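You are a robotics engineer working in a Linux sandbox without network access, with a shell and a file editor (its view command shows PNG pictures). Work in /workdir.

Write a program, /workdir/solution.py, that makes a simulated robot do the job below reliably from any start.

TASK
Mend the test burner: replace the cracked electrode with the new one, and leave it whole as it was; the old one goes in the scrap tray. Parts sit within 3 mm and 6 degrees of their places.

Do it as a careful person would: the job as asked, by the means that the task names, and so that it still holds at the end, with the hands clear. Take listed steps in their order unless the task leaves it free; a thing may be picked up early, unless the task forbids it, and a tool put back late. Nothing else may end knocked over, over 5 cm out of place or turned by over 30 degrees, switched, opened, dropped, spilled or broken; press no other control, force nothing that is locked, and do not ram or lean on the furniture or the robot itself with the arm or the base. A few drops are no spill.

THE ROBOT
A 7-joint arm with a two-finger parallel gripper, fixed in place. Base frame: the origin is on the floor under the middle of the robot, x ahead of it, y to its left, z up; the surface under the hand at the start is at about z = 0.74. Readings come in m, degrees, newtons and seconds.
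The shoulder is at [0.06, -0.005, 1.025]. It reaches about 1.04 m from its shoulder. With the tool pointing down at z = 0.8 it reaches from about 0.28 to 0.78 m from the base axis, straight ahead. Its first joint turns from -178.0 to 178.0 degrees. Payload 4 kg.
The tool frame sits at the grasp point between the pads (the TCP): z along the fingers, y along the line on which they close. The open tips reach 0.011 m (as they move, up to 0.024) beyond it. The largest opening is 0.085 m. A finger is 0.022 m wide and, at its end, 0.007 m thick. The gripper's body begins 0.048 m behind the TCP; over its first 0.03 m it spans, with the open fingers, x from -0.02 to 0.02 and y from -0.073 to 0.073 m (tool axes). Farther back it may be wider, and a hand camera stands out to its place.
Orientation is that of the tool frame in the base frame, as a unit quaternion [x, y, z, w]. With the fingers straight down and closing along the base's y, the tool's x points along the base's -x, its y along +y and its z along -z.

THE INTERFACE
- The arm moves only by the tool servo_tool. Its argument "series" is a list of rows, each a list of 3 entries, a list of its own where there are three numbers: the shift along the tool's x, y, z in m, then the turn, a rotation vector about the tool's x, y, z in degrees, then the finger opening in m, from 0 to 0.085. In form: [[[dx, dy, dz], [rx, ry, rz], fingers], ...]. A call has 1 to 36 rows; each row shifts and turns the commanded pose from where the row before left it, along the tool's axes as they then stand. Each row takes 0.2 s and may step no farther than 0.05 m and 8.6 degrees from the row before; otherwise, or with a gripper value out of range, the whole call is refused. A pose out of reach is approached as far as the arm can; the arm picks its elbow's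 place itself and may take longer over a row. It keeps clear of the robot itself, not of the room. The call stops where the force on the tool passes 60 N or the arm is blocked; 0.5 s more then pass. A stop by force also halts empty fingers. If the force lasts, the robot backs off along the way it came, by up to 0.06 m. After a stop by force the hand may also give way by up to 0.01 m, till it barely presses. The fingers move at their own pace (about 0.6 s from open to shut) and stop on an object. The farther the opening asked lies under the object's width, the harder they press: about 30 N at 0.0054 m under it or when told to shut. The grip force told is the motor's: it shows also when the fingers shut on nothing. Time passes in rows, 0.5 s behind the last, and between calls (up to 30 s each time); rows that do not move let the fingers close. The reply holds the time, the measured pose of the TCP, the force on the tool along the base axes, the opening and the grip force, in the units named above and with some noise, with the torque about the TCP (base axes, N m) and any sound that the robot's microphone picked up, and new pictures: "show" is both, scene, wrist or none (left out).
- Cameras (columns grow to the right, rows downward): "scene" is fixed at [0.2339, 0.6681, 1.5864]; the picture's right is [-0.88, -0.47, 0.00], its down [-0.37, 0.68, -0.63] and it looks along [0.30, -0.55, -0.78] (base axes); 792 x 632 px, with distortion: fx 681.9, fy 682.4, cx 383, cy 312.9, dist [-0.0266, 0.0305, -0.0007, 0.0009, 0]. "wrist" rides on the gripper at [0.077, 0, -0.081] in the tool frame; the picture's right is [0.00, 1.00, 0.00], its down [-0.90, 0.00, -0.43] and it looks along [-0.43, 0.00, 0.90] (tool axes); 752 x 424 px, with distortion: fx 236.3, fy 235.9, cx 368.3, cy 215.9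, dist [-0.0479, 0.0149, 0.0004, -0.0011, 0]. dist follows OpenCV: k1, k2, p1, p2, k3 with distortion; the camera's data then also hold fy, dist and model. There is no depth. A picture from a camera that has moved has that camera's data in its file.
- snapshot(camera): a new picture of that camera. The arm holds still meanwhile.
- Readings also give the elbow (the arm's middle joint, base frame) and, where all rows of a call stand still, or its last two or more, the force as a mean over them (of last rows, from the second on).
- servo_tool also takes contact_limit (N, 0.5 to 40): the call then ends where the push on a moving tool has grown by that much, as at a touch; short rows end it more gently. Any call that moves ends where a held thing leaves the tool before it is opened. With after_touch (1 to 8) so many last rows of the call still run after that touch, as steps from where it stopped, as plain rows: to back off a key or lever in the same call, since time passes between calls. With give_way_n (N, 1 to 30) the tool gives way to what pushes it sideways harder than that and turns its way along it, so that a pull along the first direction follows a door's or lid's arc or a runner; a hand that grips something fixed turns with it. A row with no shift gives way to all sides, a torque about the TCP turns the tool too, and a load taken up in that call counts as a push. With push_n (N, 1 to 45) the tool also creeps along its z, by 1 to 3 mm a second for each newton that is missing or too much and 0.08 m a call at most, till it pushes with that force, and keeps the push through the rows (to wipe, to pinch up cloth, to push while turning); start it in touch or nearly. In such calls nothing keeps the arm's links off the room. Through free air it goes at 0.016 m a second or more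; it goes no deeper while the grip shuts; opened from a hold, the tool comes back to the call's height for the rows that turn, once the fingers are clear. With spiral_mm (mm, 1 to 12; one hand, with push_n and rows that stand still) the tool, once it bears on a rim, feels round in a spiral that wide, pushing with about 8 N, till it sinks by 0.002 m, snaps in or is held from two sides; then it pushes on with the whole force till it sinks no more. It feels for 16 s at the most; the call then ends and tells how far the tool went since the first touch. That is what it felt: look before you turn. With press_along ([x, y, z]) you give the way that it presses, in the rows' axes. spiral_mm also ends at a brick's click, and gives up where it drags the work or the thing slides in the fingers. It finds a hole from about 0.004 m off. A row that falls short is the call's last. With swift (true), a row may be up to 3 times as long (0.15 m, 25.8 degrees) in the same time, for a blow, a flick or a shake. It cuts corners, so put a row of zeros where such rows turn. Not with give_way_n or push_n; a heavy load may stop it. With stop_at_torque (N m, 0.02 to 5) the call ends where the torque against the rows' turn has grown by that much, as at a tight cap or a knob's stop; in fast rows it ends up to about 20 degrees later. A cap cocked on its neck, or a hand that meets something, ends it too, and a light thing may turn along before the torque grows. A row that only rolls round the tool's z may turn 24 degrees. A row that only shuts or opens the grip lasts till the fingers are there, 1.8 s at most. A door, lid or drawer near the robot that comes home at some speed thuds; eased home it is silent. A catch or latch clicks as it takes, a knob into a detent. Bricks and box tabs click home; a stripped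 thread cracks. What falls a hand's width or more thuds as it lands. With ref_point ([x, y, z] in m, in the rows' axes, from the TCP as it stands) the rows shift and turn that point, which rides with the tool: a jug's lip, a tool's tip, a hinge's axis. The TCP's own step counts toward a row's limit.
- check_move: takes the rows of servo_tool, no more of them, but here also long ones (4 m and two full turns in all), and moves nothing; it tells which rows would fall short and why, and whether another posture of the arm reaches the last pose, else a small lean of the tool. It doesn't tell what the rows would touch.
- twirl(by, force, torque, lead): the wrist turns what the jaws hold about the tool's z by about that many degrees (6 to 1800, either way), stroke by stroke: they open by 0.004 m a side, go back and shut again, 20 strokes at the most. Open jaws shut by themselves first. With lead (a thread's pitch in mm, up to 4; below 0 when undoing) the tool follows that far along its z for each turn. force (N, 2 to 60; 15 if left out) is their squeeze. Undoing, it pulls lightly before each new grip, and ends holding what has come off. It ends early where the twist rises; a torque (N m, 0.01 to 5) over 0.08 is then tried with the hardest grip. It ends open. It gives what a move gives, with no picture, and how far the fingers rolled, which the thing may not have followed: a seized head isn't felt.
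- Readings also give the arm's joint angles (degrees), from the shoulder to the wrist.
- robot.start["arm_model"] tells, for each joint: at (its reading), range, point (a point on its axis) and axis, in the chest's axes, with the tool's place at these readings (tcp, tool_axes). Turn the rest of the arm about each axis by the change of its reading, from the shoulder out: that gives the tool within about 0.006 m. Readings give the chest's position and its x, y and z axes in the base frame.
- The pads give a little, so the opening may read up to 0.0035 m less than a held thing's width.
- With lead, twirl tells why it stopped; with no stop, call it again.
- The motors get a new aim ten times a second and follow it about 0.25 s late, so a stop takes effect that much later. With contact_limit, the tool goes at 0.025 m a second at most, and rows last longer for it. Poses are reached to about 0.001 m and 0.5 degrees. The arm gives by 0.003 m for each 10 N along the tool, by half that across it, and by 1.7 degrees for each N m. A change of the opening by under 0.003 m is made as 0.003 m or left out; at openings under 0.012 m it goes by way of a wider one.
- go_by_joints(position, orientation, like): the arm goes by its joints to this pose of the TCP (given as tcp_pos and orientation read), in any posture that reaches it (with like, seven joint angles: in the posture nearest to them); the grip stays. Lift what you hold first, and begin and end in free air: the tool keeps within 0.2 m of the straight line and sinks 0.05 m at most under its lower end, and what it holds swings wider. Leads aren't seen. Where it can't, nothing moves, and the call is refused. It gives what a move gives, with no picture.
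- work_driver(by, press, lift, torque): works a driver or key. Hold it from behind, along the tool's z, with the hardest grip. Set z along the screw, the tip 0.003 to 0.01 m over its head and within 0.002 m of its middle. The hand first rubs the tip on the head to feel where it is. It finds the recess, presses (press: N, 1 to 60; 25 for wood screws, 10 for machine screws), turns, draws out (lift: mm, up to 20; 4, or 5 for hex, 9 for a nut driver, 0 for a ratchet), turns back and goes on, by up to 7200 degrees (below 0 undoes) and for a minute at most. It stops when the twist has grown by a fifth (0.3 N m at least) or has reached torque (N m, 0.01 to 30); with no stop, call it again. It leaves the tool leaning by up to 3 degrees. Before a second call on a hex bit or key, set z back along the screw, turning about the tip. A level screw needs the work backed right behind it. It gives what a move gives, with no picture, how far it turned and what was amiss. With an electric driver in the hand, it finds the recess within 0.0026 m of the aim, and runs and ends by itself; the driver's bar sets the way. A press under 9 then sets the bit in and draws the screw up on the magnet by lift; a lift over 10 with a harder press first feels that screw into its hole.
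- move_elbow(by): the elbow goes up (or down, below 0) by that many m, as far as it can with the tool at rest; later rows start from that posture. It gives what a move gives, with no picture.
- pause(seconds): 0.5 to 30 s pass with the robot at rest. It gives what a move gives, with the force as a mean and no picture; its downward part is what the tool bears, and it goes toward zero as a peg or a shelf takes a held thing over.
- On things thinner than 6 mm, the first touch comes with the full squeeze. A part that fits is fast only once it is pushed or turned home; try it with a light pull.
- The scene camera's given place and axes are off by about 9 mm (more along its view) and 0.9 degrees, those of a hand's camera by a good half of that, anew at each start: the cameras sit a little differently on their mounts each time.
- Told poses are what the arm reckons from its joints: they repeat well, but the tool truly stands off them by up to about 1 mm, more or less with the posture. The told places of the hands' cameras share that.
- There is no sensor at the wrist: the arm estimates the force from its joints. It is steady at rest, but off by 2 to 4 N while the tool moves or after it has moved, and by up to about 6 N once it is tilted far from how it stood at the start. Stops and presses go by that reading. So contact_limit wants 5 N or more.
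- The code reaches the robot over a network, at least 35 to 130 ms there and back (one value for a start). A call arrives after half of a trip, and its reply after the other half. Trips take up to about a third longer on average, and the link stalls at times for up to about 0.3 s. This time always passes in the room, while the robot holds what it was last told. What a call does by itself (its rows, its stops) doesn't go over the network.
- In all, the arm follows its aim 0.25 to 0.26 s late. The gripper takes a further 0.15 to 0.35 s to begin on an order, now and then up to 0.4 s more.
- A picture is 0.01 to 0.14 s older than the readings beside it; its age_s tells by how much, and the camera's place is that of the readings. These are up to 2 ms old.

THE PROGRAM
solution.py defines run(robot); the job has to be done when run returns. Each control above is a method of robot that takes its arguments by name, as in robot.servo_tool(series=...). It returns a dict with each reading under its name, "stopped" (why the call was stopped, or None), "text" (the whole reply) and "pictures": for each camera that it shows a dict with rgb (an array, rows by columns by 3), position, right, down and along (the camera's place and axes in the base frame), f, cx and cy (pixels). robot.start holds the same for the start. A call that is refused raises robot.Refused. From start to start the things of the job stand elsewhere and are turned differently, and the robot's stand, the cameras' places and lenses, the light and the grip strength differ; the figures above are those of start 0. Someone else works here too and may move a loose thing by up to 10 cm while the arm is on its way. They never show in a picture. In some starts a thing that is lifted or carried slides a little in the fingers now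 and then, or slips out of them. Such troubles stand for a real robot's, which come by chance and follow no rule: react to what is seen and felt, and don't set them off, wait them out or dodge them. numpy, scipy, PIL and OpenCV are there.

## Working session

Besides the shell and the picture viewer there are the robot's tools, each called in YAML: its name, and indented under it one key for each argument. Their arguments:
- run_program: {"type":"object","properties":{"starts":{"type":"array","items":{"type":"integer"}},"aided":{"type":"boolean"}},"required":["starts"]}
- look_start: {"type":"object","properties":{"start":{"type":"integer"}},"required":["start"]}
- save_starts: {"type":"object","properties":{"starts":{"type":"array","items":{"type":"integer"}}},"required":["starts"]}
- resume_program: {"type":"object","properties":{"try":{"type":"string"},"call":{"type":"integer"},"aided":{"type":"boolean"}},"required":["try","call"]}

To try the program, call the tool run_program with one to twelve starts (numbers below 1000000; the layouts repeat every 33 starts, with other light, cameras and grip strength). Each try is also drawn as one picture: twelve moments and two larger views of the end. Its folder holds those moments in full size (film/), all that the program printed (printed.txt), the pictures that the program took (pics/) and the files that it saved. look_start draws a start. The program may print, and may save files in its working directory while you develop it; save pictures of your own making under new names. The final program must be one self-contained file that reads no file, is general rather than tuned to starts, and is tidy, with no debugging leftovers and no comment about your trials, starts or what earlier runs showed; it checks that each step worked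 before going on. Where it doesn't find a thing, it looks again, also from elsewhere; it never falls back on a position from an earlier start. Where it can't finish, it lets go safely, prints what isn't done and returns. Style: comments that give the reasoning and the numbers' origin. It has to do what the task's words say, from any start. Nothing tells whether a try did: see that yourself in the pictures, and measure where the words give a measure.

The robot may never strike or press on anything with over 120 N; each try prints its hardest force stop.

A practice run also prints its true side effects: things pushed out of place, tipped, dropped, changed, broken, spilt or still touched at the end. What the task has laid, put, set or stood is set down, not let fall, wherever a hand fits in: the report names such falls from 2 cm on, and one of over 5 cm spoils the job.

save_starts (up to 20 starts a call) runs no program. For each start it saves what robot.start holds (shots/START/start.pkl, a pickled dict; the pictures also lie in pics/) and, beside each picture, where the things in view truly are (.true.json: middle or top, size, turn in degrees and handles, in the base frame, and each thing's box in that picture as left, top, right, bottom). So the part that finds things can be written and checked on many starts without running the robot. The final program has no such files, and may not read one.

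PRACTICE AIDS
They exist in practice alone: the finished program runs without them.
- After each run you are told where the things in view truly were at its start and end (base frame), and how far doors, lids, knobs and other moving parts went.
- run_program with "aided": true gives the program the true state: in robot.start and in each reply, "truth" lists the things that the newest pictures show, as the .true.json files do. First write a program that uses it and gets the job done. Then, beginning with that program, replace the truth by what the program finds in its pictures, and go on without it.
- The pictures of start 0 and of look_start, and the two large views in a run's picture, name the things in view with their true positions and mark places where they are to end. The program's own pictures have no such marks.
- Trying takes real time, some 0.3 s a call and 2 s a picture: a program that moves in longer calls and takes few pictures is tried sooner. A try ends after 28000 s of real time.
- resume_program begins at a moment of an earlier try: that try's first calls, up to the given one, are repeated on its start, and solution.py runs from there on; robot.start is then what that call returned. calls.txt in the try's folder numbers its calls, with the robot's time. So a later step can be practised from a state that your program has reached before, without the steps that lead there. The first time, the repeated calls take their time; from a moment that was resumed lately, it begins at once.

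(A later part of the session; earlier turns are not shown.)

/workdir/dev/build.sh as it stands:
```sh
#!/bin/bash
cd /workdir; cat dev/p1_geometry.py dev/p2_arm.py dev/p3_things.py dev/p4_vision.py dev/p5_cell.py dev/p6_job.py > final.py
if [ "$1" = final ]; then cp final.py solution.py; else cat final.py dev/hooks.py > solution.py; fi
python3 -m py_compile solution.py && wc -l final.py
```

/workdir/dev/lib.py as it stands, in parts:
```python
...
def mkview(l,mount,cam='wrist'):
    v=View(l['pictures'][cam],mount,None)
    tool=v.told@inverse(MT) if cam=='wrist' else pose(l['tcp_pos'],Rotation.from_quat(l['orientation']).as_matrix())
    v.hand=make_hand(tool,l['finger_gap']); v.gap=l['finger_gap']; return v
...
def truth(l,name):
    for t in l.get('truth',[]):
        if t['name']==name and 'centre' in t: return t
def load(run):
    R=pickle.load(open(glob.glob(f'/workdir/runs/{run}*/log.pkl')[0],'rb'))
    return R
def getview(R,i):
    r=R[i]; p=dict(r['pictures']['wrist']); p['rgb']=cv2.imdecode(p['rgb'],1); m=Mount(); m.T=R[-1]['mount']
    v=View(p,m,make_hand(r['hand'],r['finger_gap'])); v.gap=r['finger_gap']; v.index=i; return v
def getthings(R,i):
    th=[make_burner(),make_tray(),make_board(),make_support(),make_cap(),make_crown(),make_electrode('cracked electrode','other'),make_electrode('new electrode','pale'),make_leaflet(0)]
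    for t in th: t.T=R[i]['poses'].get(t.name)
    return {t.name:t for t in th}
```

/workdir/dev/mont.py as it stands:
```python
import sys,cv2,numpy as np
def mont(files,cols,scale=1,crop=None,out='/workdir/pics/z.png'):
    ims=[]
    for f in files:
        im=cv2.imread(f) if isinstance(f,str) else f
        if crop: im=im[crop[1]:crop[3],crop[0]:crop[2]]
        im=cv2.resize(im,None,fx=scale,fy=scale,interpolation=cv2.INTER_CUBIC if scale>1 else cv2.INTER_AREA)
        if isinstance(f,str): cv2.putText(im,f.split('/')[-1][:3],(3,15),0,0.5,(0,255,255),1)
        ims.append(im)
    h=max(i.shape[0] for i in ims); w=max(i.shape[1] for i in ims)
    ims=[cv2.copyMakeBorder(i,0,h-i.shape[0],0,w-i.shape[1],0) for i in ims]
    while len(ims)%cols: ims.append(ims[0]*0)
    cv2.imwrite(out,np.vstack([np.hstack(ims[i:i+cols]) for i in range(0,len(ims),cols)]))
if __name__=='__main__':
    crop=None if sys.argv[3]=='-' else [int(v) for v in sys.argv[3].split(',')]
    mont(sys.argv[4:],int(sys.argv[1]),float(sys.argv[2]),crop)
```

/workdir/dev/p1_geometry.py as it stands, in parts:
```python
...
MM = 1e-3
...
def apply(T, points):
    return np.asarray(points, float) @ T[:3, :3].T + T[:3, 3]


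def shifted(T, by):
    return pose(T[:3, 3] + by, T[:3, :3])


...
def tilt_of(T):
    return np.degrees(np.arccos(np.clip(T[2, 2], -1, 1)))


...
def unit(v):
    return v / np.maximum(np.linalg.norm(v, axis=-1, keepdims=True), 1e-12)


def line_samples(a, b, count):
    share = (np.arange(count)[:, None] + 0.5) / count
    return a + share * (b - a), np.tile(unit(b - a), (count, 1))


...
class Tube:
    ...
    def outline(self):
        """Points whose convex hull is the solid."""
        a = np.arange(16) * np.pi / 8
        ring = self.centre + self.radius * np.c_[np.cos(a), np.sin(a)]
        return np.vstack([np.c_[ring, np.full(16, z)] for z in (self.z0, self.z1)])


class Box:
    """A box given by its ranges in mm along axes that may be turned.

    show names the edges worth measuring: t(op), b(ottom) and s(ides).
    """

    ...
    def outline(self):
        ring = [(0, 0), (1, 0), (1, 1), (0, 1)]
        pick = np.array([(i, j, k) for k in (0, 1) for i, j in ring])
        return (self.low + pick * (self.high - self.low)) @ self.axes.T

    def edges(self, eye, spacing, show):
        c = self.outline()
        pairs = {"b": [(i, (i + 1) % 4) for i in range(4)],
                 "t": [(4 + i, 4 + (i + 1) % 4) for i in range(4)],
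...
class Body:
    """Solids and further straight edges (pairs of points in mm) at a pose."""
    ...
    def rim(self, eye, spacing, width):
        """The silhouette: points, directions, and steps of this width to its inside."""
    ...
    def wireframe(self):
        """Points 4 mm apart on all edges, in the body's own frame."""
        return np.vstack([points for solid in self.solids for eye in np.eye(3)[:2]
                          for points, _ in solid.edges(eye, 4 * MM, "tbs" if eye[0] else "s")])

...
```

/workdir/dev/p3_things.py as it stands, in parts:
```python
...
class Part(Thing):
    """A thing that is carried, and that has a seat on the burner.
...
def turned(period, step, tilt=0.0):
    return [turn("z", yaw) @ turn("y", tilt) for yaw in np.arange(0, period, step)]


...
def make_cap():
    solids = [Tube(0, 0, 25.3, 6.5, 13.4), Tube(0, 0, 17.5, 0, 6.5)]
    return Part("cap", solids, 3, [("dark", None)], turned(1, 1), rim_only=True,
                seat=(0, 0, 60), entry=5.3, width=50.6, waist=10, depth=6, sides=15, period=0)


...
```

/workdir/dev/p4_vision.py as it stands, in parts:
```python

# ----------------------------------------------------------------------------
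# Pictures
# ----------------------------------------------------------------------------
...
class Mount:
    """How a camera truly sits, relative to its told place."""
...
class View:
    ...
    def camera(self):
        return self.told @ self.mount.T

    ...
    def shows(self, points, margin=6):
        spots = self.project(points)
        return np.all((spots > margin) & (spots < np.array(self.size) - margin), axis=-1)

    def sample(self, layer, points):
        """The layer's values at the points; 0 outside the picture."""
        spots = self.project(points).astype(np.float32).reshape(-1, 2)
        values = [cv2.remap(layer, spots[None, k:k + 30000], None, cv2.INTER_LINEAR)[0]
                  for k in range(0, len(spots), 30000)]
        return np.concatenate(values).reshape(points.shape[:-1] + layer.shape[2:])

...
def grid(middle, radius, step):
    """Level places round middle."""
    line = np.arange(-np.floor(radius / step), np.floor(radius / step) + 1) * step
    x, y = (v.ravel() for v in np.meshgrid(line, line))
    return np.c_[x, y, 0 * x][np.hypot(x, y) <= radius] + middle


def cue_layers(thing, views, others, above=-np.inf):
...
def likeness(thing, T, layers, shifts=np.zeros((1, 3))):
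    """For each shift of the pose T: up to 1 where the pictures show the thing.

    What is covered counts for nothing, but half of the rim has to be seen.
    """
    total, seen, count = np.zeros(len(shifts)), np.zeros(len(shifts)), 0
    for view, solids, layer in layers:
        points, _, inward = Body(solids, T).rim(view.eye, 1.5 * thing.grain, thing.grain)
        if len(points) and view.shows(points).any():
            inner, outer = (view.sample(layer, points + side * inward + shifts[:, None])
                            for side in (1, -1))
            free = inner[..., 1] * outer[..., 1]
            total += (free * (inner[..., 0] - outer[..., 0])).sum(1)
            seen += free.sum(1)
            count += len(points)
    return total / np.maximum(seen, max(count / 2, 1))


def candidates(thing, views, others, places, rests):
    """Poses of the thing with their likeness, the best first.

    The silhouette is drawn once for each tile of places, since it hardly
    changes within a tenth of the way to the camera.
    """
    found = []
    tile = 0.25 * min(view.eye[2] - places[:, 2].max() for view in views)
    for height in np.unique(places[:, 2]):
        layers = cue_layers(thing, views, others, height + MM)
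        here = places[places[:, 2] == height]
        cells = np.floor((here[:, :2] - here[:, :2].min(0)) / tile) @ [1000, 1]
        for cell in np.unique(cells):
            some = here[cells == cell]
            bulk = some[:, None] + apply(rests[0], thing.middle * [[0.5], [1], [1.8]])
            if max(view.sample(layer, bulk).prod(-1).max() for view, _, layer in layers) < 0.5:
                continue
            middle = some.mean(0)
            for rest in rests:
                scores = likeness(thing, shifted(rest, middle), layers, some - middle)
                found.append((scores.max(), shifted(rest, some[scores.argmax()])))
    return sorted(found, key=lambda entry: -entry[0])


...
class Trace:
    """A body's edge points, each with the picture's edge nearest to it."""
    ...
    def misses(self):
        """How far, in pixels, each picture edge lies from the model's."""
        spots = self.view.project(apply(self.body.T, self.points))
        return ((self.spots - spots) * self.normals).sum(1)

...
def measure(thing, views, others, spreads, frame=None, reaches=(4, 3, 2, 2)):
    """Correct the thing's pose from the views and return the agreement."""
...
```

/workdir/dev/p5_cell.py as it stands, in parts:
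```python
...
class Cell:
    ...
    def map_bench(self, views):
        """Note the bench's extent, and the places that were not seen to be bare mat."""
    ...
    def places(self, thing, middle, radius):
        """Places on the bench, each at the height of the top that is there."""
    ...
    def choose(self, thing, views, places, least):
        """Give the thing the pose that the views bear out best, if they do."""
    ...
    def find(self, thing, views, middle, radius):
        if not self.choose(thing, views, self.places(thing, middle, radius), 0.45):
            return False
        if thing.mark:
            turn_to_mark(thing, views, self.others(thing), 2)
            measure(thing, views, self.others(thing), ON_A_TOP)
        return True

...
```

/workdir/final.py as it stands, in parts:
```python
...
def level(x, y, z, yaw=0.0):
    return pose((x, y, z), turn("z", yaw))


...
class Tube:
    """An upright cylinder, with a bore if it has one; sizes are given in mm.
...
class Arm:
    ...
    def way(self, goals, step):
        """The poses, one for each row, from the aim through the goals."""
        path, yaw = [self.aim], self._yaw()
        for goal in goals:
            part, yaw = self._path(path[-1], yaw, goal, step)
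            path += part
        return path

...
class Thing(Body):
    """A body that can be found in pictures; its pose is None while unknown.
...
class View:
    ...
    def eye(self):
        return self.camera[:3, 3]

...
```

View /workdir/pics/z.png

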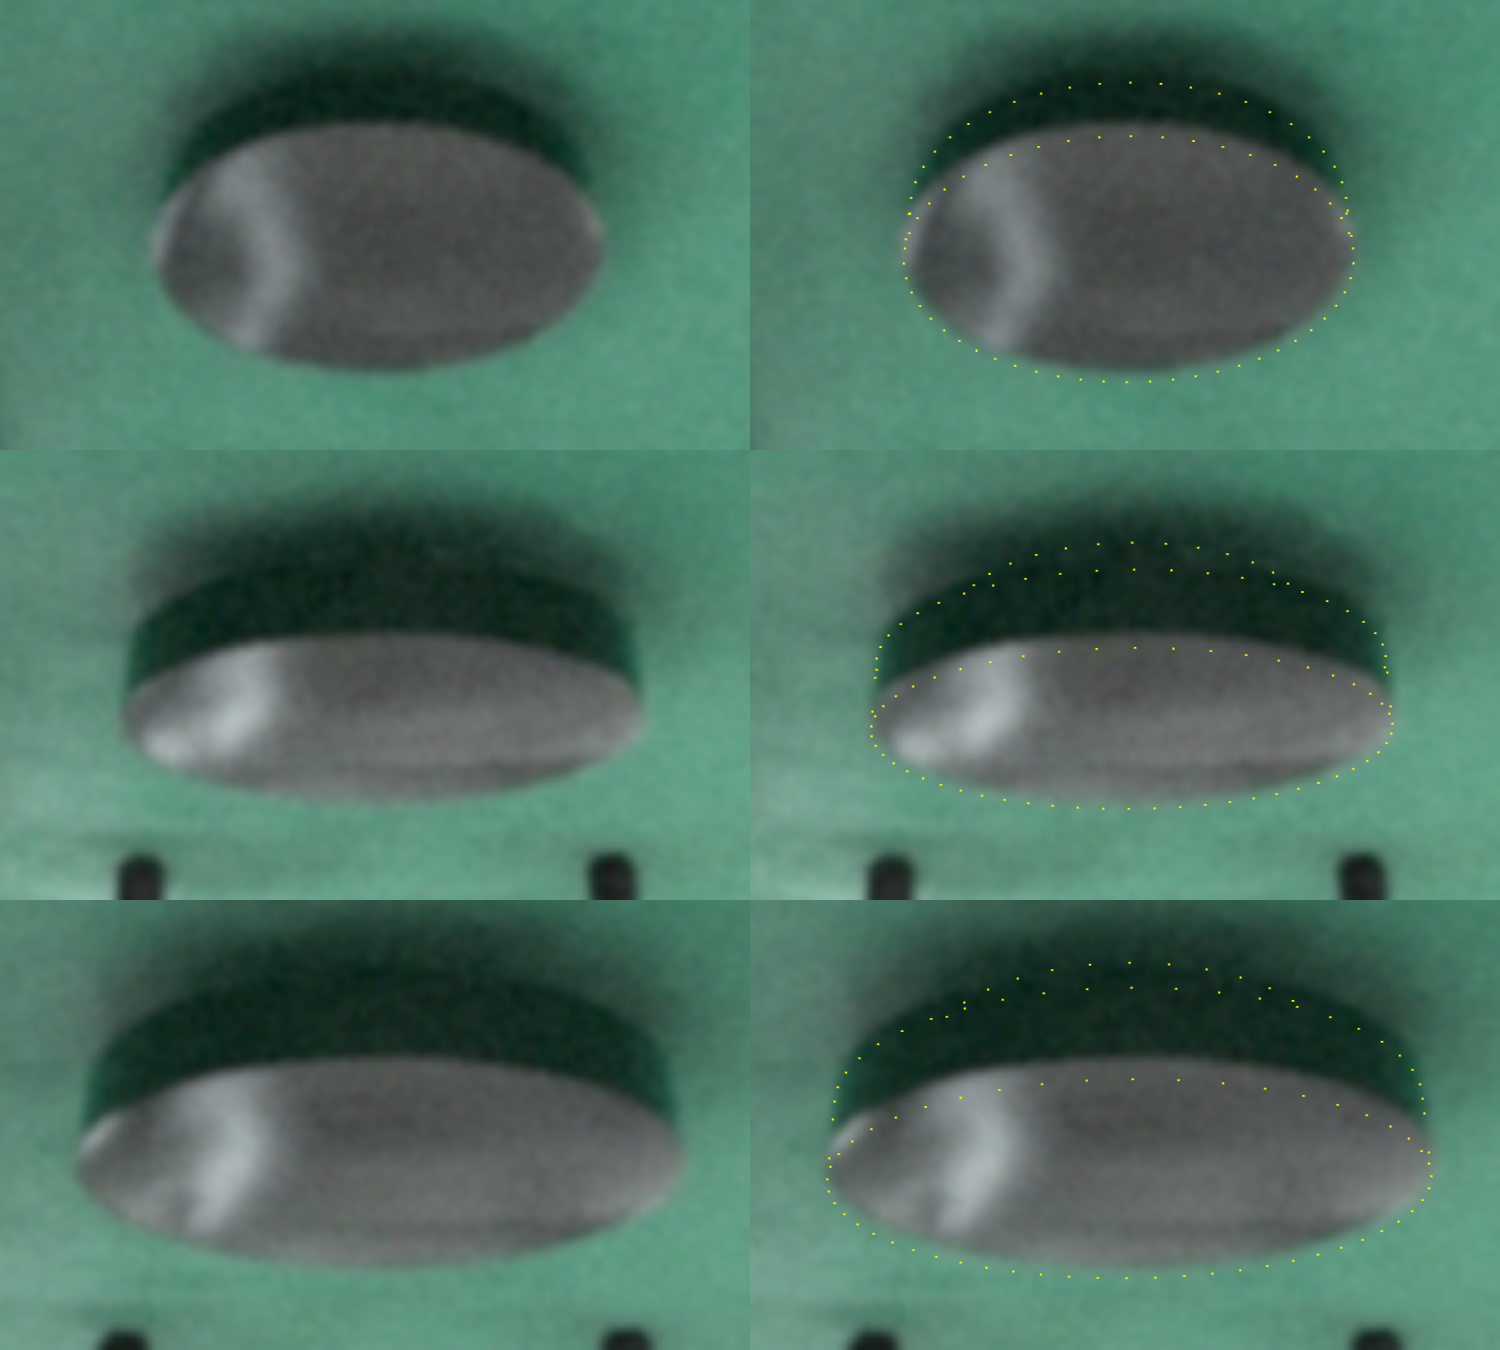

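```bash
cd /workdir/dev; cat > t5.py <<'E'
from lib import *
L=pickle.load(open('/workdir/runs/012_start0/log.pkl','rb'))
R=load('011')
m=Mount(); m.T=R[-1]['mount']
V=[mkview(l,m) for l in L if 'wrist' in l.get('pictures',{})]
for i,r in enumerate(R):
    t=truth(r,'enamel cap')
    print(i,r['held'],t and (t['centre'],t.get('size')))
for rad in (24.8,25,25.3,25.6):
    b=Thing('c',[Tube(0,0,rad,5,12,show='t')],3,[],[np.eye(3)]); b.T=level(0.38,0.16,0.74)
    s=measure(b,V,[],(2,2,2,0,0,0)); tr=[Trace(v,b,[],2) for v in V]
    print(rad,s,b.T[:3,3]*1000,[np.sqrt(np.mean(t.misses()**2)) for t in tr])
E
python3 t5.py | tail -42; cat /workdir/runs/011_start0/log.txt | head -90
```

```text
9 pan support ([0.52, 0.15, 0.807], [0.051, 0.051, 0.014])
10 pan support ([0.52, 0.15, 0.807], [0.051, 0.051, 0.014])
11 pan support ([0.52, 0.15, 0.807], [0.051, 0.051, 0.014])
12 None ([0.52, 0.15, 0.807], [0.051, 0.051, 0.014])
13 None ([0.52, 0.15, 0.807], [0.051, 0.051, 0.014])
14 None ([0.52, 0.15, 0.807], [0.051, 0.051, 0.014])
15 None ([0.52, 0.15, 0.807], [0.051, 0.051, 0.014])
16 cap ([0.52, 0.15, 0.807], [0.051, 0.051, 0.014])
17 cap ([0.52, 0.15, 0.819], [0.051, 0.051, 0.014])
18 cap ([0.381, 0.16, 0.761], [0.051, 0.051, 0.014])
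19 None ([0.38, 0.16, 0.747], [0.051, 0.051, 0.014])
20 None ([0.38, 0.16, 0.747], [0.051, 0.051, 0.014])
21 None ([0.38, 0.16, 0.747], [0.051, 0.051, 0.014])
22 None ([0.38, 0.16, 0.747], [0.051, 0.051, 0.014])
23 flame crown ([0.38, 0.16, 0.747], [0.051, 0.051, 0.014])
24 flame crown ([0.38, 0.16, 0.747], [0.051, 0.051, 0.014])
25 None ([0.38, 0.16, 0.747], [0.051, 0.051, 0.014])
26 None ([0.38, 0.16, 0.747], [0.051, 0.051, 0.014])
27 None ([0.38, 0.16, 0.747], [0.051, 0.051, 0.014])
28 None ([0.38, 0.16, 0.747], [0.051, 0.051, 0.014])
29 None ([0.38, 0.16, 0.747], [0.051, 0.051, 0.014])
30 None ([0.38, 0.16, 0.747], [0.051, 0.051, 0.014])
31 None ([0.38, 0.16, 0.747], [0.051, 0.051, 0.014])
32 None ([0.38, 0.16, 0.747], [0.051, 0.051, 0.014])
33 None ([0.38, 0.16, 0.747], [0.051, 0.051, 0.014])
34 None ([0.38, 0.16, 0.747], [0.051, 0.051, 0.014])
35 None ([0.38, 0.16, 0.747], [0.051, 0.051, 0.014])
36 None ([0.38, 0.16, 0.747], [0.051, 0.051, 0.014])
37 None ([0.38, 0.16, 0.747], [0.051, 0.051, 0.014])
38 None ([0.38, 0.16, 0.747], [0.051, 0.051, 0.014])
39 None ([0.38, 0.16, 0.747], [0.051, 0.051, 0.014])
40 None ([0.38, 0.16, 0.747], [0.051, 0.051, 0.014])
41 None ([0.38, 0.16, 0.747], [0.051, 0.051, 0.014])
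42 None ([0.38, 0.16, 0.747], [0.051, 0.051, 0.014])
43 None ([0.38, 0.16, 0.747], [0.051, 0.051, 0.014])
44 None ([0.38, 0.16, 0.747], [0.051, 0.051, 0.014])
45 None ([0.38, 0.16, 0.747], [0.051, 0.051, 0.014])
46 None ([0.38, 0.16, 0.747], [0.051, 0.051, 0.014])
24.8 0.9132791327913279 [379.94 157.09 741.23] [np.float64(0.7407505942816804), np.float64(0.4728292336109645), np.float64(0.48668160634689256)]
25 0.9516129032258065 [379.97 157.74 741.  ] [np.float64(0.5510409581339047), np.float64(0.45330786183077915), np.float64(0.4786288469695411)]
25.3 0.956989247311828 [379.98 158.65 740.67] [np.float64(0.41438933730613536), np.float64(0.4895499223738221), np.float64(0.4869200609679091)]
25.6 0.9545454545454546 [379.97 159.49 740.35] [np.float64(0.5183697261900397), np.float64(0.5629000404427287), np.float64(0.4297191130477642)]
   0.0 c0   p-1   work
   0.0 c0   p-1    candidates burner ['0.80', '0.51', '0.51', '0.44', '0.42', '0.40'] uvz=[509.8 154.6 740. ] yaw=0.0 tilt=0.0
   9.7 c2   p0      candidates burner ['0.84', '0.57', '0.53', '0.52', '0.52', '0.49'] uvz=[521.8 150.6 740. ] yaw=0.0 tilt=0.0
  15.0 c4   p1      candidates burner ['0.83', '0.81', '0.65', '0.63'] uvz=[518.05 151.17 740.  ] yaw=0.2 tilt=0.0
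  17.5 c6   p2      candidates burner ['0.79', '0.42', '0.39', '0.21', '0.18', '0.17'] uvz=[516.39 153.03 740.  ] yaw=0.4 tilt=0.0
  22.7 c8   p3      candidates burner ['0.86', '0.58', '0.52', '0.34', '0.31', '0.30'] uvz=[519.74 148.95 740.  ] yaw=0.3 tilt=0.0
  27.8 c10  p4      candidates burner ['0.85', '0.80', '0.68', '0.66', '0.39', '0.33'] uvz=[520.95 154.08 740.  ] yaw=0.3 tilt=0.0
  27.8 c10  p4      mark burner 0.44 uvz=[0. 0. 0.] yaw=0.0 tilt=0.0
  27.8 c10  p4     calibrate True [-1.58 -3.27  7.39] [-0.2   0.22  0.2 ] (array([520.03, 150.33, 740.03]), np.float64(0.2))
  27.8 c10  p4      candidates leaflet ['0.59', '0.58', '0.57', '0.54', '0.52', '0.52'] uvz=[184.13 123.31   0.  ] yaw=-10.0 tilt=0.0
  27.8 c10  p4      measure leaflet [0, 1, 2, 3, 4] 0.76 uvz=[185.15 124.64   0.96] yaw=-10.8 tilt=0.3 moved=[1.54 0.1  0.44]   ERR=[-0.43 -9.57  0.69] true yaw=-101.0 tilt=0
  27.8 c10  p4      measure leaflet [0, 1, 2, 3, 4] 0.38 uvz=[204.92 217.73  -0.24] yaw=-8.6 tilt=0.2 moved=[-3.46  0.95 -0.02]   ERR=[18.57 87.28  0.23] true yaw=-101.0 tilt=0
  27.8 c10  p4      measure leaflet [0, 1, 2, 3, 4] 0.38 uvz=[186.8  130.9   -0.08] yaw=-12.5 tilt=0.0 moved=[ 1.77  3.48 -0.03]   ERR=[-0.2  -6.18  0.22] true yaw=-101.0 tilt=0
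  27.8 c10  p4      measure leaflet [0, 1, 2, 3, 4] 0.35 uvz=[209.45 237.53   0.23] yaw=-12.8 tilt=0.3 moved=[ 0.25  1.09 -0.03]   ERR=[22.28 99.42  0.22] true yaw=-101.0 tilt=0
  27.8 c10  p4      measure leaflet [0, 1, 2, 3, 4] 0.28 uvz=[173.08  69.77   0.01] yaw=-12.3 tilt=0.1 moved=[ 0.59 -9.06 -0.08]   ERR=[-13.38 -66.73   0.17] true yaw=-101.0 tilt=0
  27.8 c10  p4      measure leaflet [0, 1, 2, 3, 4] 0.67 uvz=[176.54  79.51   1.04] yaw=-10.7 tilt=0.3 moved=[5.11 2.76 0.48]   ERR=[ -8.86 -54.9    0.74] true yaw=-101.0 tilt=0
  27.8 c10  p4     choose leaflet True uvz=[185.15 124.64   0.96] yaw=-10.8 tilt=0.3  ERR=[-0.43 -9.57  0.69] true yaw=-101.0 tilt=0
  68.0 c14  p6      candidates spare socket ['0.87', '0.55', '0.53', '0.51', '0.49', '0.47'] uvz=[  51.31 -200.18    0.  ] yaw=-0.2 tilt=0.0
  68.0 c14  p6      measure spare socket [0, 1, 2, 3, 4, 5, 6] 0.86 uvz=[  49.7  -200.19    0.06] yaw=-0.3 tilt=0.2 moved=[-1.62  0.01  0.06]  
  68.0 c14  p6      measure spare socket [0, 1, 2, 3, 4, 5, 6] 0.87 uvz=[  49.68 -200.18    0.08] yaw=179.7 tilt=0.2 moved=[2.37 0.02 0.08]  
  68.0 c14  p6      measure spare socket [0, 1, 2, 3, 4, 5, 6] 0.78 uvz=[  49.56 -200.2     0.13] yaw=0.3 tilt=0.2 moved=[2.25 4.   0.13]  
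  68.0 c14  p6      measure spare socket [0, 1, 2, 3, 4, 5, 6] 0.43 uvz=[  42.74 -207.26    0.24] yaw=89.7 tilt=0.0 moved=[-0.54  0.9   0.24]  
  68.0 c14  p6      measure spare socket [0, 1, 2, 3, 4, 5, 6] 0.40 uvz=[  56.54 -207.37    0.21] yaw=90.1 tilt=0.0 moved=[1.25 0.83 0.21]  
  68.0 c14  p6      measure spare socket [0, 1, 2, 3, 4, 5, 6] 0.41 uvz=[  46.51 -200.08   -0.03] yaw=173.1 tilt=0.1 moved=[ 3.21  0.08 -0.03]  
  68.0 c14  p6     choose spare socket True uvz=[  49.68 -200.18    0.08] yaw=179.7 tilt=0.2 
  68.0 c14  p6      candidates scrap tray ['0.97', '0.75', '0.63', '0.57', '0.53', '0.53'] uvz=[ 49.03 299.83   0.  ] yaw=-0.2 tilt=0.0
  68.0 c14  p6      measure scrap tray [0, 1, 2, 3, 4, 5, 6] 0.77 uvz=[ 50.71 299.9    0.21] yaw=0.0 tilt=0.4 moved=[1.66 0.2  0.21]   ERR=[-0.31  0.53  0.74] true yaw=-90.0 tilt=0
  68.0 c14  p6      measure scrap tray [0, 1, 2, 3, 4, 5, 6] 0.73 uvz=[ 70.8  280.18   0.69] yaw=90.0 tilt=0.2 moved=[ 3.87 -1.52  0.69]   ERR=[ 19.9  -19.19   1.21] true yaw=-90.0 tilt=0
  68.0 c14  p6      measure scrap tray [0, 1, 2, 3, 4, 5, 6] 0.32 uvz=[ 44.12 304.15  -0.21] yaw=5.8 tilt=0.2 moved=[ 1.09 -1.65 -0.21]   ERR=[-6.88  4.68  0.32] true yaw=-90.0 tilt=0
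  68.0 c14  p6      measure scrap tray [0, 1, 2, 3, 4, 5, 6] 0.64 uvz=[ 70.78 279.95   0.23] yaw=90.1 tilt=0.1 moved=[-2.19  4.23  0.23]   ERR=[ 19.84 -19.43   0.76] true yaw=-90.0 tilt=0
  68.0 c14  p6      measure scrap tray [0, 1, 2, 3, 4, 5, 6] 0.24 uvz=[ 68.32 288.16  -0.14] yaw=98.9 tilt=0.1 moved=[ 1.3   0.39 -0.14]   ERR=[ 17.33 -11.27   0.39] true yaw=-90.0 tilt=0
  68.0 c14  p6      measure scrap tray [0, 1, 2, 3, 4, 5, 6] 0.37 uvz=[ 61.01 294.46   0.05] yaw=171.4 tilt=0.0 moved=[-0.01  0.67  0.05]   ERR=[10.02 -4.99  0.58] true yaw=-90.0 tilt=0
  68.0 c14  p6     choose scrap tray True uvz=[ 50.71 299.9    0.21] yaw=0.0 tilt=0.4  ERR=[-0.31  0.53  0.74] true yaw=-90.0 tilt=0
  68.0 c14  p6      candidates new electrode ['0.66', '0.44', '0.43', '0.42', '0.40', '0.35'] uvz=[ -60.9  -261.79    0.  ] yaw=-0.2 tilt=0.0
  68.0 c14  p6      measure new electrode [0, 1, 2, 3, 4, 5, 6] 0.81 uvz=[ -60.06 -259.63    0.11] yaw=-0.2 tilt=0.0 moved=[0.84 2.17 0.11]   ERR=[ 0.87 -0.5   0.64] true yaw=10.0 tilt=0
  68.0 c14  p6      measure new electrode [0, 1, 2, 3, 4, 5, 6] 0.47 uvz=[ -59.34 -255.08   10.45] yaw=71.9 tilt=101.0 moved=[-0.33 -1.5   0.08]   ERR=[ -4.3  -14.17 -12.25] true yaw=10.0 tilt=0
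  68.0 c14  p6      measure new electrode [0, 1, 2, 3, 4, 5, 6] 0.82 uvz=[ -59.98 -259.59    0.13] yaw=-0.2 tilt=0.0 moved=[-1.08 -3.79  0.13]   ERR=[ 0.95 -0.46  0.66] true yaw=10.0 tilt=0
  68.0 c14  p6      measure new electrode [0, 1, 2, 3, 4, 5, 6] 0.47 uvz=[ -58.5  -255.86   10.44] yaw=66.7 tilt=101.0 moved=[-1.12 -1.67  0.07]   ERR=[ -5.09 -14.34 -12.25] true yaw=10.0 tilt=0
  68.0 c14  p6      measure new electrode [0, 1, 2, 3, 4, 5, 6] 0.05 uvz=[220.4  326.81  10.37] yaw=-119.8 tilt=101.0 moved=[0.73 0.21 0.  ]   ERR=[288.76 603.55 -12.32] true yaw=10.0 tilt=0
  68.0 c14  p6      measure new electrode [0, 1, 2, 3, 4, 5, 6] 0.35 uvz=[-51.96  68.56  40.27] yaw=73.1 tilt=101.0 moved=[ 0.32  0.04 -0.1 ]   ERR=[  2.35 309.37  17.58] true yaw=10.0 tilt=0
  68.0 c14  p6     choose new electrode True uvz=[ -59.98 -259.59    0.13] yaw=-0.2 tilt=0.0  ERR=[ 0.95 -0.46  0.66] true yaw=10.0 tilt=0
  68.0 c14  p6     === TRANSFER pan support on_bench cpu=98
  68.0 c14  p6      plan rel yaw=252 lean=0 aside=-0.0 depth=6.5 strain=0.45
  68.0 c14  p6      pick
 101.3 c16  p7        measure pan support [7] 0.84 uvz=[-0.07  0.05 29.94] yaw=-0.1 tilt=0.1 moved=[-0.1   0.03 -0.06]   ERR=[-0.07  0.36 -0.78] true yaw=-90.0 tilt=0
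 104.0 c18  p8        measure pan support [8] 0.85 uvz=[-0.17  0.16 29.86] yaw=-0.1 tilt=0.1 moved=[-0.15  0.09 -0.08]   ERR=[-0.21  0.45 -0.86] true yaw=-90.0 tilt=0
 109.8 c22  p9       measure pan support [9] 0.79 uvz=[-0.02  0.38 29.8 ] yaw=-0.1 tilt=0.4 moved=[0.02 0.25 0.22]  inhand waist=[-0.16 -0.01 16.79] dturn=[-0.08  0.29  0.02] gap=0.036  ERR=[-0.08  0.53 -0.92] true yaw=-90.0 tilt=0
 111.5 c23  p9      place
 112.4 c24  p10      measure pan support [10] 0.83 uvz=[ 0.6   0.09 39.38] yaw=-0.0 tilt=0.4 moved=[ 0.02 -0.01  0.08]  inhand waist=[-0.13 -0.06 16.72] dturn=[-0.14 -0.1  -0.05] gap=0.036  ERR=[-0.53  0.31 -0.34] true yaw=-90.0 tilt=0
 119.8 c28  p11      measure pan support [11] 0.94 uvz=[-140.04  169.48   13.01] yaw=0.0 tilt=0.3 moved=[-0.03 -0.13  0.08]  inhand waist=[-0.19 -0.08 16.63] dturn=[ 0.02 -0.16 -0.05] gap=0.036  ERR=[-0.56  0.46  0.29] true yaw=-90.0 tilt=0
 119.8 c28  p11      lower to uvz=[-139.41  170.48    0.  ] yaw=-0.0 tilt=0.0
 124.2 c30  p11       stopped: stopped in row 8: the force on the tool changed by as much as was asked; the commanded pos [0.2, 1.5, -0.8]
 124.2 c30  p11       TEXT stopped in row 8: the force on the tool changed by as much as was asked; the commanded pose now lies on the row's line, as far along as the tool got
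 124.2 c30  p11      lowered: off goal [-0.4  -0.53  0.24] force [ 0.2  1.5 -0.8]
 128.2 c32  p11     inspect
 133.5 c35  p13      measure pan support [12, 13] 0.94 uvz=[-139.76  170.1     0.08] yaw=0.0 tilt=0.1 moved=[ 0.21 -0.01 -0.16]   ERR=[-0.25 -0.09 -0.64] true yaw=-90.0 tilt=0
 133.5 c35  p13    === TRANSFER cap on_bench cpu=100
 133.5 c35  p13     plan rel yaw=192 lean=0 aside=-0.0 depth=6.0 strain=0.33
 133.5 c35  p13     pick
 140.7 c37  p14       measure cap [14] 0.80 uvz=[ 0.09  0.22 59.6 ] yaw=-0.0 tilt=0.0 moved=[ 0.09  0.21 -0.4 ]   ERR=[ 0.12  0.55 -0.67] true yaw=-90.0 tilt=0
 143.2 c39  p15       measure cap [15] 0.82 uvz=[ 0.06 -0.05 59.47] yaw=0.0 tilt=0.0 moved=[-0.03 -0.26 -0.13]   ERR=[ 0.09  0.29 -0.8 ] true yaw=-90.0 tilt=0
 148.8 c43  p16      measure cap [16] 0.78 uvz=[ 0.21 -0.4  59.5 ] yaw=0.2 tilt=0.2 moved=[ 0.06 -0.13  0.09]  inhand waist=[-0.46  0.14 15.11] dturn=[-0.13 -0.11 -0.12] gap=0.0508  ERR=[ 0.24 -0.05 -0.77] true yaw=-90.0 tilt=0
 150.6 c44  p16     place
 151.4 c45  p17      measure cap [17] 0.84 uvz=[-0.48 -0.47 70.81] yaw=0.1 tilt=0.6 moved=[-0.18  0.04 -0.3 ]  inhand waist=[-0.56  0.   15.41] dturn=[-0.17 -0.46  0.04] gap=0.0508  ERR=[-0.42 -0.07 -1.47] true yaw=-90.0 tilt=0
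 157.3 c49  p18      measure cap [18] 0.90 uvz=[-139.94    9.96   12.56] yaw=0.1 tilt=0.1 moved=[-0.18 -0.02 -0.16]  inhand waist=[-0.73 -0.08 15.57] dturn=[-0.04 -0.06  0.03] gap=0.0508  ERR=[-0.94 -0.19 -1.71] true yaw=-90.0 tilt=1
 157.3 c49  p18      lower to uvz=[-139.96   10.48    0.  ] yaw=0.1 tilt=0.0
 160.8 c51  p18      lowered: off goal [-0.07 -0.14 -0.81] force [-0.6 -0.2  5.1]
 165.5 c53  p18     inspect
 170.8 c56  p20      measure cap [19, 20] 0.70 uvz=[-140.39   10.3    -1.15] yaw=0.1 tilt=1.4 moved=[-0.24 -0.16 -0.34]   ERR=[-0.27  0.04 -1.42] true yaw=-90.0 tilt=0
 170.8 c56  p20    === TRANSFER flame crown on_bench cpu=105
 170.8 c56  p20     plan rel yaw=292 lean=0 aside=-0.0 depth=5.0 strain=0.70
 170.8 c56  p20     pick
 180.6 c60  p21       measure flame crown [21] 0.84 uvz=[-0.32  0.22 32.14] yaw=0.2 tilt=0.2 moved=[-0.37  0.25  0.14]   ERR=[-0.33  0.59 -0.18] true yaw=-180.0 tilt=0
 182.5 c62  p22       measure flame crown [22] 0.80 uvz=[ 0.05 -0.04 32.08] yaw=0.4 tilt=0.4 moved=[ 0.33 -0.21 -0.06]   ERR=[-0.    0.38 -0.24] true yaw=-180.0 tilt=0
 188.2 c66  p23      measure flame crown [23] 0.69 uvz=[-0.06 -0.18 32.08] yaw=0.6 tilt=0.8 moved=[-0.07 -0.05 -0.15]  inhand waist=[-0.08 -0.09 17.04] dturn=[-0.01 -0.39 -0.22] gap=0.0452  ERR=[-0.19  0.32 -0.24] true yaw=-180.0 tilt=0
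 190.9 c67  p23     place
 191.7 c68  p24      measure flame crown [24] 0.73 uvz=[-0.55 -0.47 60.33] yaw=0.3 tilt=0.7 moved=[-0.11  0.06  0.15]  inhand waist=[ 0.   -0.11 16.89] dturn=[0.08 0.12 0.23] gap=0.0452  ERR=[-0.63  0.03  0.01] true yaw=-180.0 tilt=0
 194.6 c70  p24       stopped: stopped in row 5: the held thing left the tool; the commanded pose is now the measured one [0.8, -0.1, -1.2]
 194.6 c70  p24       TEXT stopped in row 5: the held thing left the tool; the commanded pose is now the measured one
 194.6 c70  p24       SETBACK travel the arm was stopped: stopped in row 5: the held thing left the tool; the commanded pose is now the measured one
 194.6 c70  p24    free_hand
 197.6 c72  p24    LOCATE flame crown
 209.3 c76  p26      candidates flame crown ['0.45', '0.35', '0.27', '0.23', '0.23', '0.16'] uvz=[ 24.51 -33.68  30.  ] yaw=-0.2 tilt=0.0
 209.3 c76  p26      measure flame crown [25, 26] 0.54 uvz=[ 24.87 -34.69  29.87] yaw=-1.9 tilt=0.2 moved=[ 0.41 -1.05 -0.13]   ERR=[ 1.08 -0.31 -1.45] true yaw=104.0 tilt=9
 209.3 c76  p26      measure flame crown [25, 26] 0.42 uvz=[ 25.75 -36.28  30.1 ] yaw=0.1 tilt=0.1 moved=[-1.72  0.39  0.1 ]   ERR=[ 1.96 -1.87 -1.22] true yaw=104.0 tilt=9
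 209.3 c76  p26     choose flame crown True uvz=[ 24.87 -34.69  29.87] yaw=-1.9 tilt=0.2  ERR=[ 1.08 -0.31 -1.45] true yaw=104.0 tilt=9
 209.3 c76  p26     mark flame crown 0.00 uvz=[ 24.87 -34.69  29.87] yaw=-1.9 tilt=0.2
 209.3 c76  p26     measure flame crown [25, 26] 0.52 uvz=[ 24.81 -34.61  29.81] yaw=-2.1 tilt=0.4 moved=[-0.02  0.03 -0.06]   ERR=[ 1.06 -0.29 -1.51] true yaw=104.0 tilt=9
 209.3 c76  p26    === TRANSFER flame crown on_bench cpu=108
 209.3 c76  p26     plan rel yaw=294 lean=0 aside=-0.0 depth=5.0 strain=0.72
```

```bash
cd /workdir/dev; python3 - <<'E'
import re
def sub(f,a,b):
    s=open(f).read(); assert s.count(a)==1,(f,a,s.count(a)); open(f,'w').write(s.replace(a,b))
sub('p3_things.py','''    solids = [Tube(0, 0, 25.3, 6.5, 13.4), Tube(0, 0, 17.5, 0, 6.5)]
    return Part("cap", solids, 3, [("dark", None)], turned(1, 1), rim_only=True,
                seat=(0, 0, 60), entry=5.3, width=50.6, waist=10, depth=6, sides=15, period=0)''',
'''    """Its glossy wall mirrors the mat, so only its top has a colour of its own."""
    solids = [Tube(0, 0, 25.3, 5.3, 12.6, show="ts"), Tube(0, 0, 17.5, 0, 5.3, show="")]
    return Part("cap", solids, 3, [("dark", [Tube(0, 0, 25.3, 11.6, 12.6)])], turned(1, 1),
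                seat=(0, 0, 60), entry=5.3, width=50.6, waist=9, depth=5.5, sides=15, period=0)''')
sub('p1_geometry.py','''        return np.vstack([np.c_[ring, np.full(16, z)] for z in (self.z0, self.z1)])
''','''        return np.vstack([np.c_[ring, np.full(16, z)] for z in (self.z0, self.z1)])

    def core(self):
        """Points well inside the solid."""
        ring = (self.radius + self.bore) / 2 * np.array([(1, 0), (0, 1), (-1, 0), (0, -1)])
        return [np.r_[xy, (self.z0 + self.z1) / 2]
                for xy in (self.centre + ring if self.bore else [self.centre])]
''')
sub('p1_geometry.py','''        return (self.low + pick * (self.high - self.low)) @ self.axes.T
''','''        return (self.low + pick * (self.high - self.low)) @ self.axes.T

    def core(self):
        return [self.outline().mean(0)]
''')
s=open('p4_vision.py').read()
a=s.index('def candidates('); b=s.index('# ----------------------------------------------------------------------------\n# Measuring a pose finely')
s=s[:a]+'''def sift(T, layers, shifts):
    """Those shifts of the pose T at which the thing's core has its colour.

    A few views may disagree, as something unknown may stand in their way.
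    """
    ayes, noes = np.zeros((2, len(shifts)), int)
    for view, solids, layer in layers:
        core = apply(T, [point for solid in solids for point in solid.core()])
        colour, free = view.sample(layer, core + shifts[:, None]).transpose(2, 0, 1)
        seen, coloured = free.mean(1) > 0.3, (colour * free).sum(1) > 0.3 * free.sum(1)
        ayes, noes = ayes + (seen & coloured), noes + (seen & ~coloured)
        keep = noes <= len(layers) // 4
        shifts, ayes, noes = shifts[keep], ayes[keep], noes[keep]
    return shifts[ayes > 2 * noes]


def candidates(thing, views, others, places, rests):
    """Poses of the thing with their likeness, the best first.

    The silhouette is drawn once for each tile of places, since it hardly
    changes within a tenth of the way to the camera.
    """
    found = []
    tile = 0.25 * min(view.eye[2] - places[:, 2].max() for view in views)
    for height in np.unique(places[:, 2]):
        layers = cue_layers(thing, views, others, height + MM)
        for rest in rests:
            here = sift(rest, layers, places[places[:, 2] == height])
            cells = np.floor((here[:, :2] - here[:, :2].min(0, initial=9)) / tile) @ [1000, 1]
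            for cell in np.unique(cells):
                some = here[cells == cell]
                middle = some.mean(0)
                scores = likeness(thing, shifted(rest, middle), layers, some - middle)
                found.append((scores.max(), shifted(rest, some[scores.argmax()])))
    return sorted(found, key=lambda entry: -entry[0])


'''+s[b:]
s=s.replace('''        values = [cv2.remap(layer, spots[None, k:k + 30000], None, cv2.INTER_LINEAR)[0]
                  for k in range(0, len(spots), 30000)]
        return np.concatenate(values).reshape(points.shape[:-1] + layer.shape[2:])''','''        values = np.zeros((len(spots),) + layer.shape[2:], np.float32)
        for k in range(0, len(spots), 30000):  # remap takes no longer rows
            values[k:k + 30000] = cv2.remap(layer, spots[None, k:k + 30000], None,
                                            cv2.INTER_LINEAR)[0]
        return values.reshape(points.shape[:-1] + layer.shape[2:])''')
open('p4_vision.py','w').write(s)
E
cat > t6.py <<'E'
from lib import *
R=load('011'); V=[getview(R,i) for i in range(7)]
c=Cell.__new__(Cell); th=getthings(R,7)
c.burner,c.tray,c.board,c.support,c.cap,c.crown,c.old,c.new=[th[n] for n in ('burner','scrap tray','spare socket','pan support','cap','flame crown','cracked electrode','new electrode')]
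c.things=list(th.values()); c.held=None; c.bench=c.burner.T[2,3]
for t in (c.tray,c.board,c.new): t.T=None
c.map_bench(V)
mid=c.burner.T[:3,3]
t0=time.time(); l=th['leaflet']; print(c.choose(l,V[:5],grid(mid,0.5,l.grain),0.3),l.T[:3,3],time.time()-t0)
for t in (c.board,c.tray,c.new):
    t0=time.time(); print(t.name,c.find(t,V,mid,0.45),t.T[:3,3]*1000,time.time()-t0)
for ii in ([14],[15],[19,20]):
    th=getthings(R,ii[0]); cap=th['cap']; o=[t for t in th.values() if t is not cap and t.T is not None]
    s=measure(cap,[getview(R,i) for i in ii],o,(3,3,2,2,2,0)); print(s,cap.T[:3,3]*1000,tilt_of(cap.T))
E
python3 t6.py
```

```text
True [0.7  0.28 0.74] 24.118714094161987
spare socket True [570.42 -49.68 740.08] 5.7896034717559814
scrap tray True [569.71 450.41 740.24] 12.46619462966919
new electrode True [ 460.86 -109.5   740.14] 27.06749439239502
0.83 [519.72 150.34 799.71] 0.6662975927643026
0.8907563025210085 [519.8  150.06 800.07] 0.8414684420499147
0.806930693069307 [379.53 160.31 739.38] 2.3382343238729297
```

```bash
cd /workdir/dev; python3 -m cProfile -s tottime t6.py | head -30
```

```text
True [0.7  0.28 0.74] 38.80933332443237
spare socket True [570.42 -49.68 740.08] 9.618165254592896
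scrap tray True [569.71 450.41 740.24] 18.72472834587097
new electrode True [ 460.86 -109.5   740.14] 43.52829647064209
0.83 [519.72 150.34 799.71] 0.6662975927643026
0.8907563025210085 [519.8  150.06 800.07] 0.8414684420499147
0.806930693069307 [379.53 160.31 739.38] 2.3382343238729297
         33652942 function calls (33618739 primitive calls) in 112.460 seconds

   Ordered by: internal time

   ncalls  tottime  percall  cumtime  percall filename:lineno(function)
   250974   10.066    0.000   10.217    0.000 p1_geometry.py:36(apply)
    73854    8.747    0.000   20.350    0.000 p4_vision.py:67(project)
  1091373    8.595    0.000    8.595    0.000 {method 'reduce' of 'numpy.ufunc' objects}
    40615    6.761    0.000    6.761    0.000 {remap}
   479980    6.480    0.000   20.462    0.000 p1_geometry.py:73(line_samples)
   268638    5.469    0.000    7.579    0.000 _index_tricks_impl.py:344(__getitem__)
  1006922    5.326    0.000    9.550    0.000 _linalg.py:2623(norm)
   479980    3.438    0.000    6.238    0.000 _shape_base_impl.py:1211(tile)
    54759    3.191    0.000   19.922    0.000 p4_vision.py:133(<genexpr>)
   149856    3.124    0.000    3.160    0.000 p1_geometry.py:78(slab)
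    23184    3.057    0.000   14.269    0.001 p1_geometry.py:98(edges)
    73656    2.665    0.000    4.088    0.000 p1_geometry.py:118(_across)
   525828    2.647    0.000    8.453    0.000 p1_geometry.py:69(unit)
    36320    2.341    0.000   24.049    0.001 p1_geometry.py:174(edges)
      171    2.200    0.013   13.133    0.077 p4_vision.py:142(sift)
    22604    1.827    0.000   64.524    0.003 p1_geometry.py:209(rim)
    86488    1.621    0.000    7.653    0.000 p1_geometry.py:182(blocks)
   162218    1.522    0.000    3.415    0.000 p1_geometry.py:32(inverse)
```

```bash
cd /workdir/dev; python3 - <<'E'
def sub(f,a,b):
    s=open(f).read(); assert s.count(a)==1,(f,a,s.count(a)); open(f,'w').write(s.replace(a,b))
sub('p4_vision.py','''        points, _, inward = Body(solids, T).rim(view.eye, 1.5 * thing.grain, thing.grain)
        if len(points) and view.shows(points).any():
''','''        if view.shows(apply(T, thing.wireframe[::7])).any():
            points, _, inward = Body(solids, T).rim(view.eye, 1.5 * thing.grain, thing.grain)
''')
sub('p4_vision.py','''    changes within a tenth of the way to the camera.''','''    changes within a quarter of the way to the camera.''')
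sub('p4_vision.py','tile = 0.25 *','tile = 0.5 *')
sub('p1_geometry.py','''    return a + share * (b - a), np.tile(unit(b - a), (count, 1))''','''    return a + share * (b - a), 0 * share + (b - a) / np.sqrt((b - a) @ (b - a))''')
E
python3 t6.py
```

```text
True [0.7  0.28 0.74] 13.519626379013062
spare socket True [570.4  -49.67 740.11] 4.059709548950195
scrap tray True [569.71 450.41 740.24] 6.329464673995972
new electrode True [ 460.86 -109.5   740.14] 19.726192474365234
0.83 [519.72 150.34 799.71] 0.6662975927643026
0.8907563025210085 [519.8  150.06 800.07] 0.8414684420499147
0.806930693069307 [379.53 160.31 739.38] 2.3382343238729297
```

```bash
cd /workdir; dev/build.sh
```

```text
1468 final.py
```

run_program:
  starts: [1,2,12]
  aided: true

```text
start 1: the program ran to its end; ended at 731 s after 286 calls; force stops 0; side effects: none; picture: runs/013_start1/film.png
truly, at the start (base frame, m): new electrode middle [0.487, 0.45, 0.759], turned 65.0 degrees; flame crown middle [0.333, 0.474, 0.789], turned -135.0 degrees; enamel cap middle [0.332, 0.474, 0.807], turned -45.0 degrees; pan support middle [0.332, 0.474, 0.801], turned -45.0 degrees; cracked electrode middle [0.311, 0.452, 0.792], turned -45.0 degrees; scrap tray top [0.156, 0.721, 0.746], turned -45.0 degrees; electrode board middle [0.509, 0.368, 0.749], turned -45.0 degrees
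truly, at the end (base frame, m): new electrode middle [0.311, 0.452, 0.792], turned 80.0 degrees; flame crown middle [0.183, 0.404, 0.757], turned -150.0 degrees; enamel cap middle [0.262, 0.343, 0.747], turned -45.0 degrees; pan support middle [0.113, 0.504, 0.771], turned -45.0 degrees; cracked electrode middle [0.156, 0.721, 0.765], turned -60.0 degrees; scrap tray top [0.156, 0.721, 0.746], turned -45.0 degrees; scrap tray middle [0.156, 0.721, 0.757], turned -45.0 degrees; leaflet middle [0.46, 0.704, 0.873], turned -53.0 degrees
setback 43 the new electrode is not where it was
setback 55 no way to grip the new electrode
setback 67 no way to grip the new electrode
setback 79 no way to grip the new electrode
setback 86 the new electrode is not where it was
setback 98 no way to grip the new electrode
setback 100 no way to grip the new electrode
setback 118 the new electrode was not found
Not done: the new electrode was not found.

start 2: the program ran to its end; ended at 224 s after 88 calls; force stops 0; side effects: burner lid on the floor; picture: runs/013_start2/film.png
truly, at the start (base frame, m): new electrode middle [0.526, 0.464, 0.759], turned -70.0 degrees; flame crown middle [0.368, 0.438, 0.789], turned -135.0 degrees; enamel cap middle [0.368, 0.438, 0.807], turned -45.0 degrees; pan support middle [0.368, 0.438, 0.801], turned -45.0 degrees; cracked electrode middle [0.346, 0.416, 0.792], turned -45.0 degrees; scrap tray top [0.191, 0.686, 0.746], turned -45.0 degrees; electrode board middle [0.545, 0.332, 0.749], turned -45.0 degrees
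truly, at the end (base frame, m): new electrode middle [0.526, 0.464, 0.759], turned -70.0 degrees; flame crown middle [0.368, 0.438, 0.789], turned -135.0 degrees; pan support middle [0.158, 0.489, 0.771], turned -45.0 degrees; cracked electrode middle [0.346, 0.416, 0.792], turned -45.0 degrees; scrap tray middle [0.191, 0.686, 0.757], turned -45.0 degrees
setback 17 the arm was stopped: stopped in row 5: the held thing left the tool; the commanded pose is now the measured one
setback 35 the cap was not found
Not done: the cap was not found.

start 12: the program ran to its end; ended at 372 s after 182 calls; force stops 0; side effects: none; picture: runs/013_start12/film.png
truly, at the start (base frame, m): new electrode middle [0.665, -0.169, 0.759], turned 97.0 degrees; flame crown middle [0.52, 0.0, 0.789], turned 180.0 degrees; enamel cap middle [0.52, 0.0, 0.807], turned -90.0 degrees; pan support middle [0.52, 0.0, 0.801], turned -90.0 degrees; cracked electrode middle [0.489, 0.0, 0.792], turned -90.0 degrees; scrap tray top [0.57, 0.3, 0.746], turned -90.0 degrees; scrap tray middle [0.57, 0.3, 0.757], turned -90.0 degrees; leaflet middle [0.803, 0.128, 0.873], turned -92.0 degrees
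truly, at the end (base frame, m): new electrode middle [0.49, 0.0, 0.792], turned 96.0 degrees; flame crown middle [0.521, -0.001, 0.789], turned 179.0 degrees; enamel cap middle [0.521, 0.0, 0.807], turned -90.0 degrees; pan support middle [0.521, 0.0, 0.801], turned -90.0 degrees; cracked electrode middle [0.571, 0.299, 0.765], turned -90.0 degrees; scrap tray top [0.57, 0.3, 0.746], turned -90.0 degrees; electrode board middle [0.57, -0.2, 0.749], turned -90.0 degrees; leaflet middle [0.803, 0.128, 0.873], turned -92.0 degrees; scrap tray middle [0.57, 0.3, 0.757], turned -90.0 degrees
The burner is whole again with the new electrode; the old one is in the scrap tray.
```

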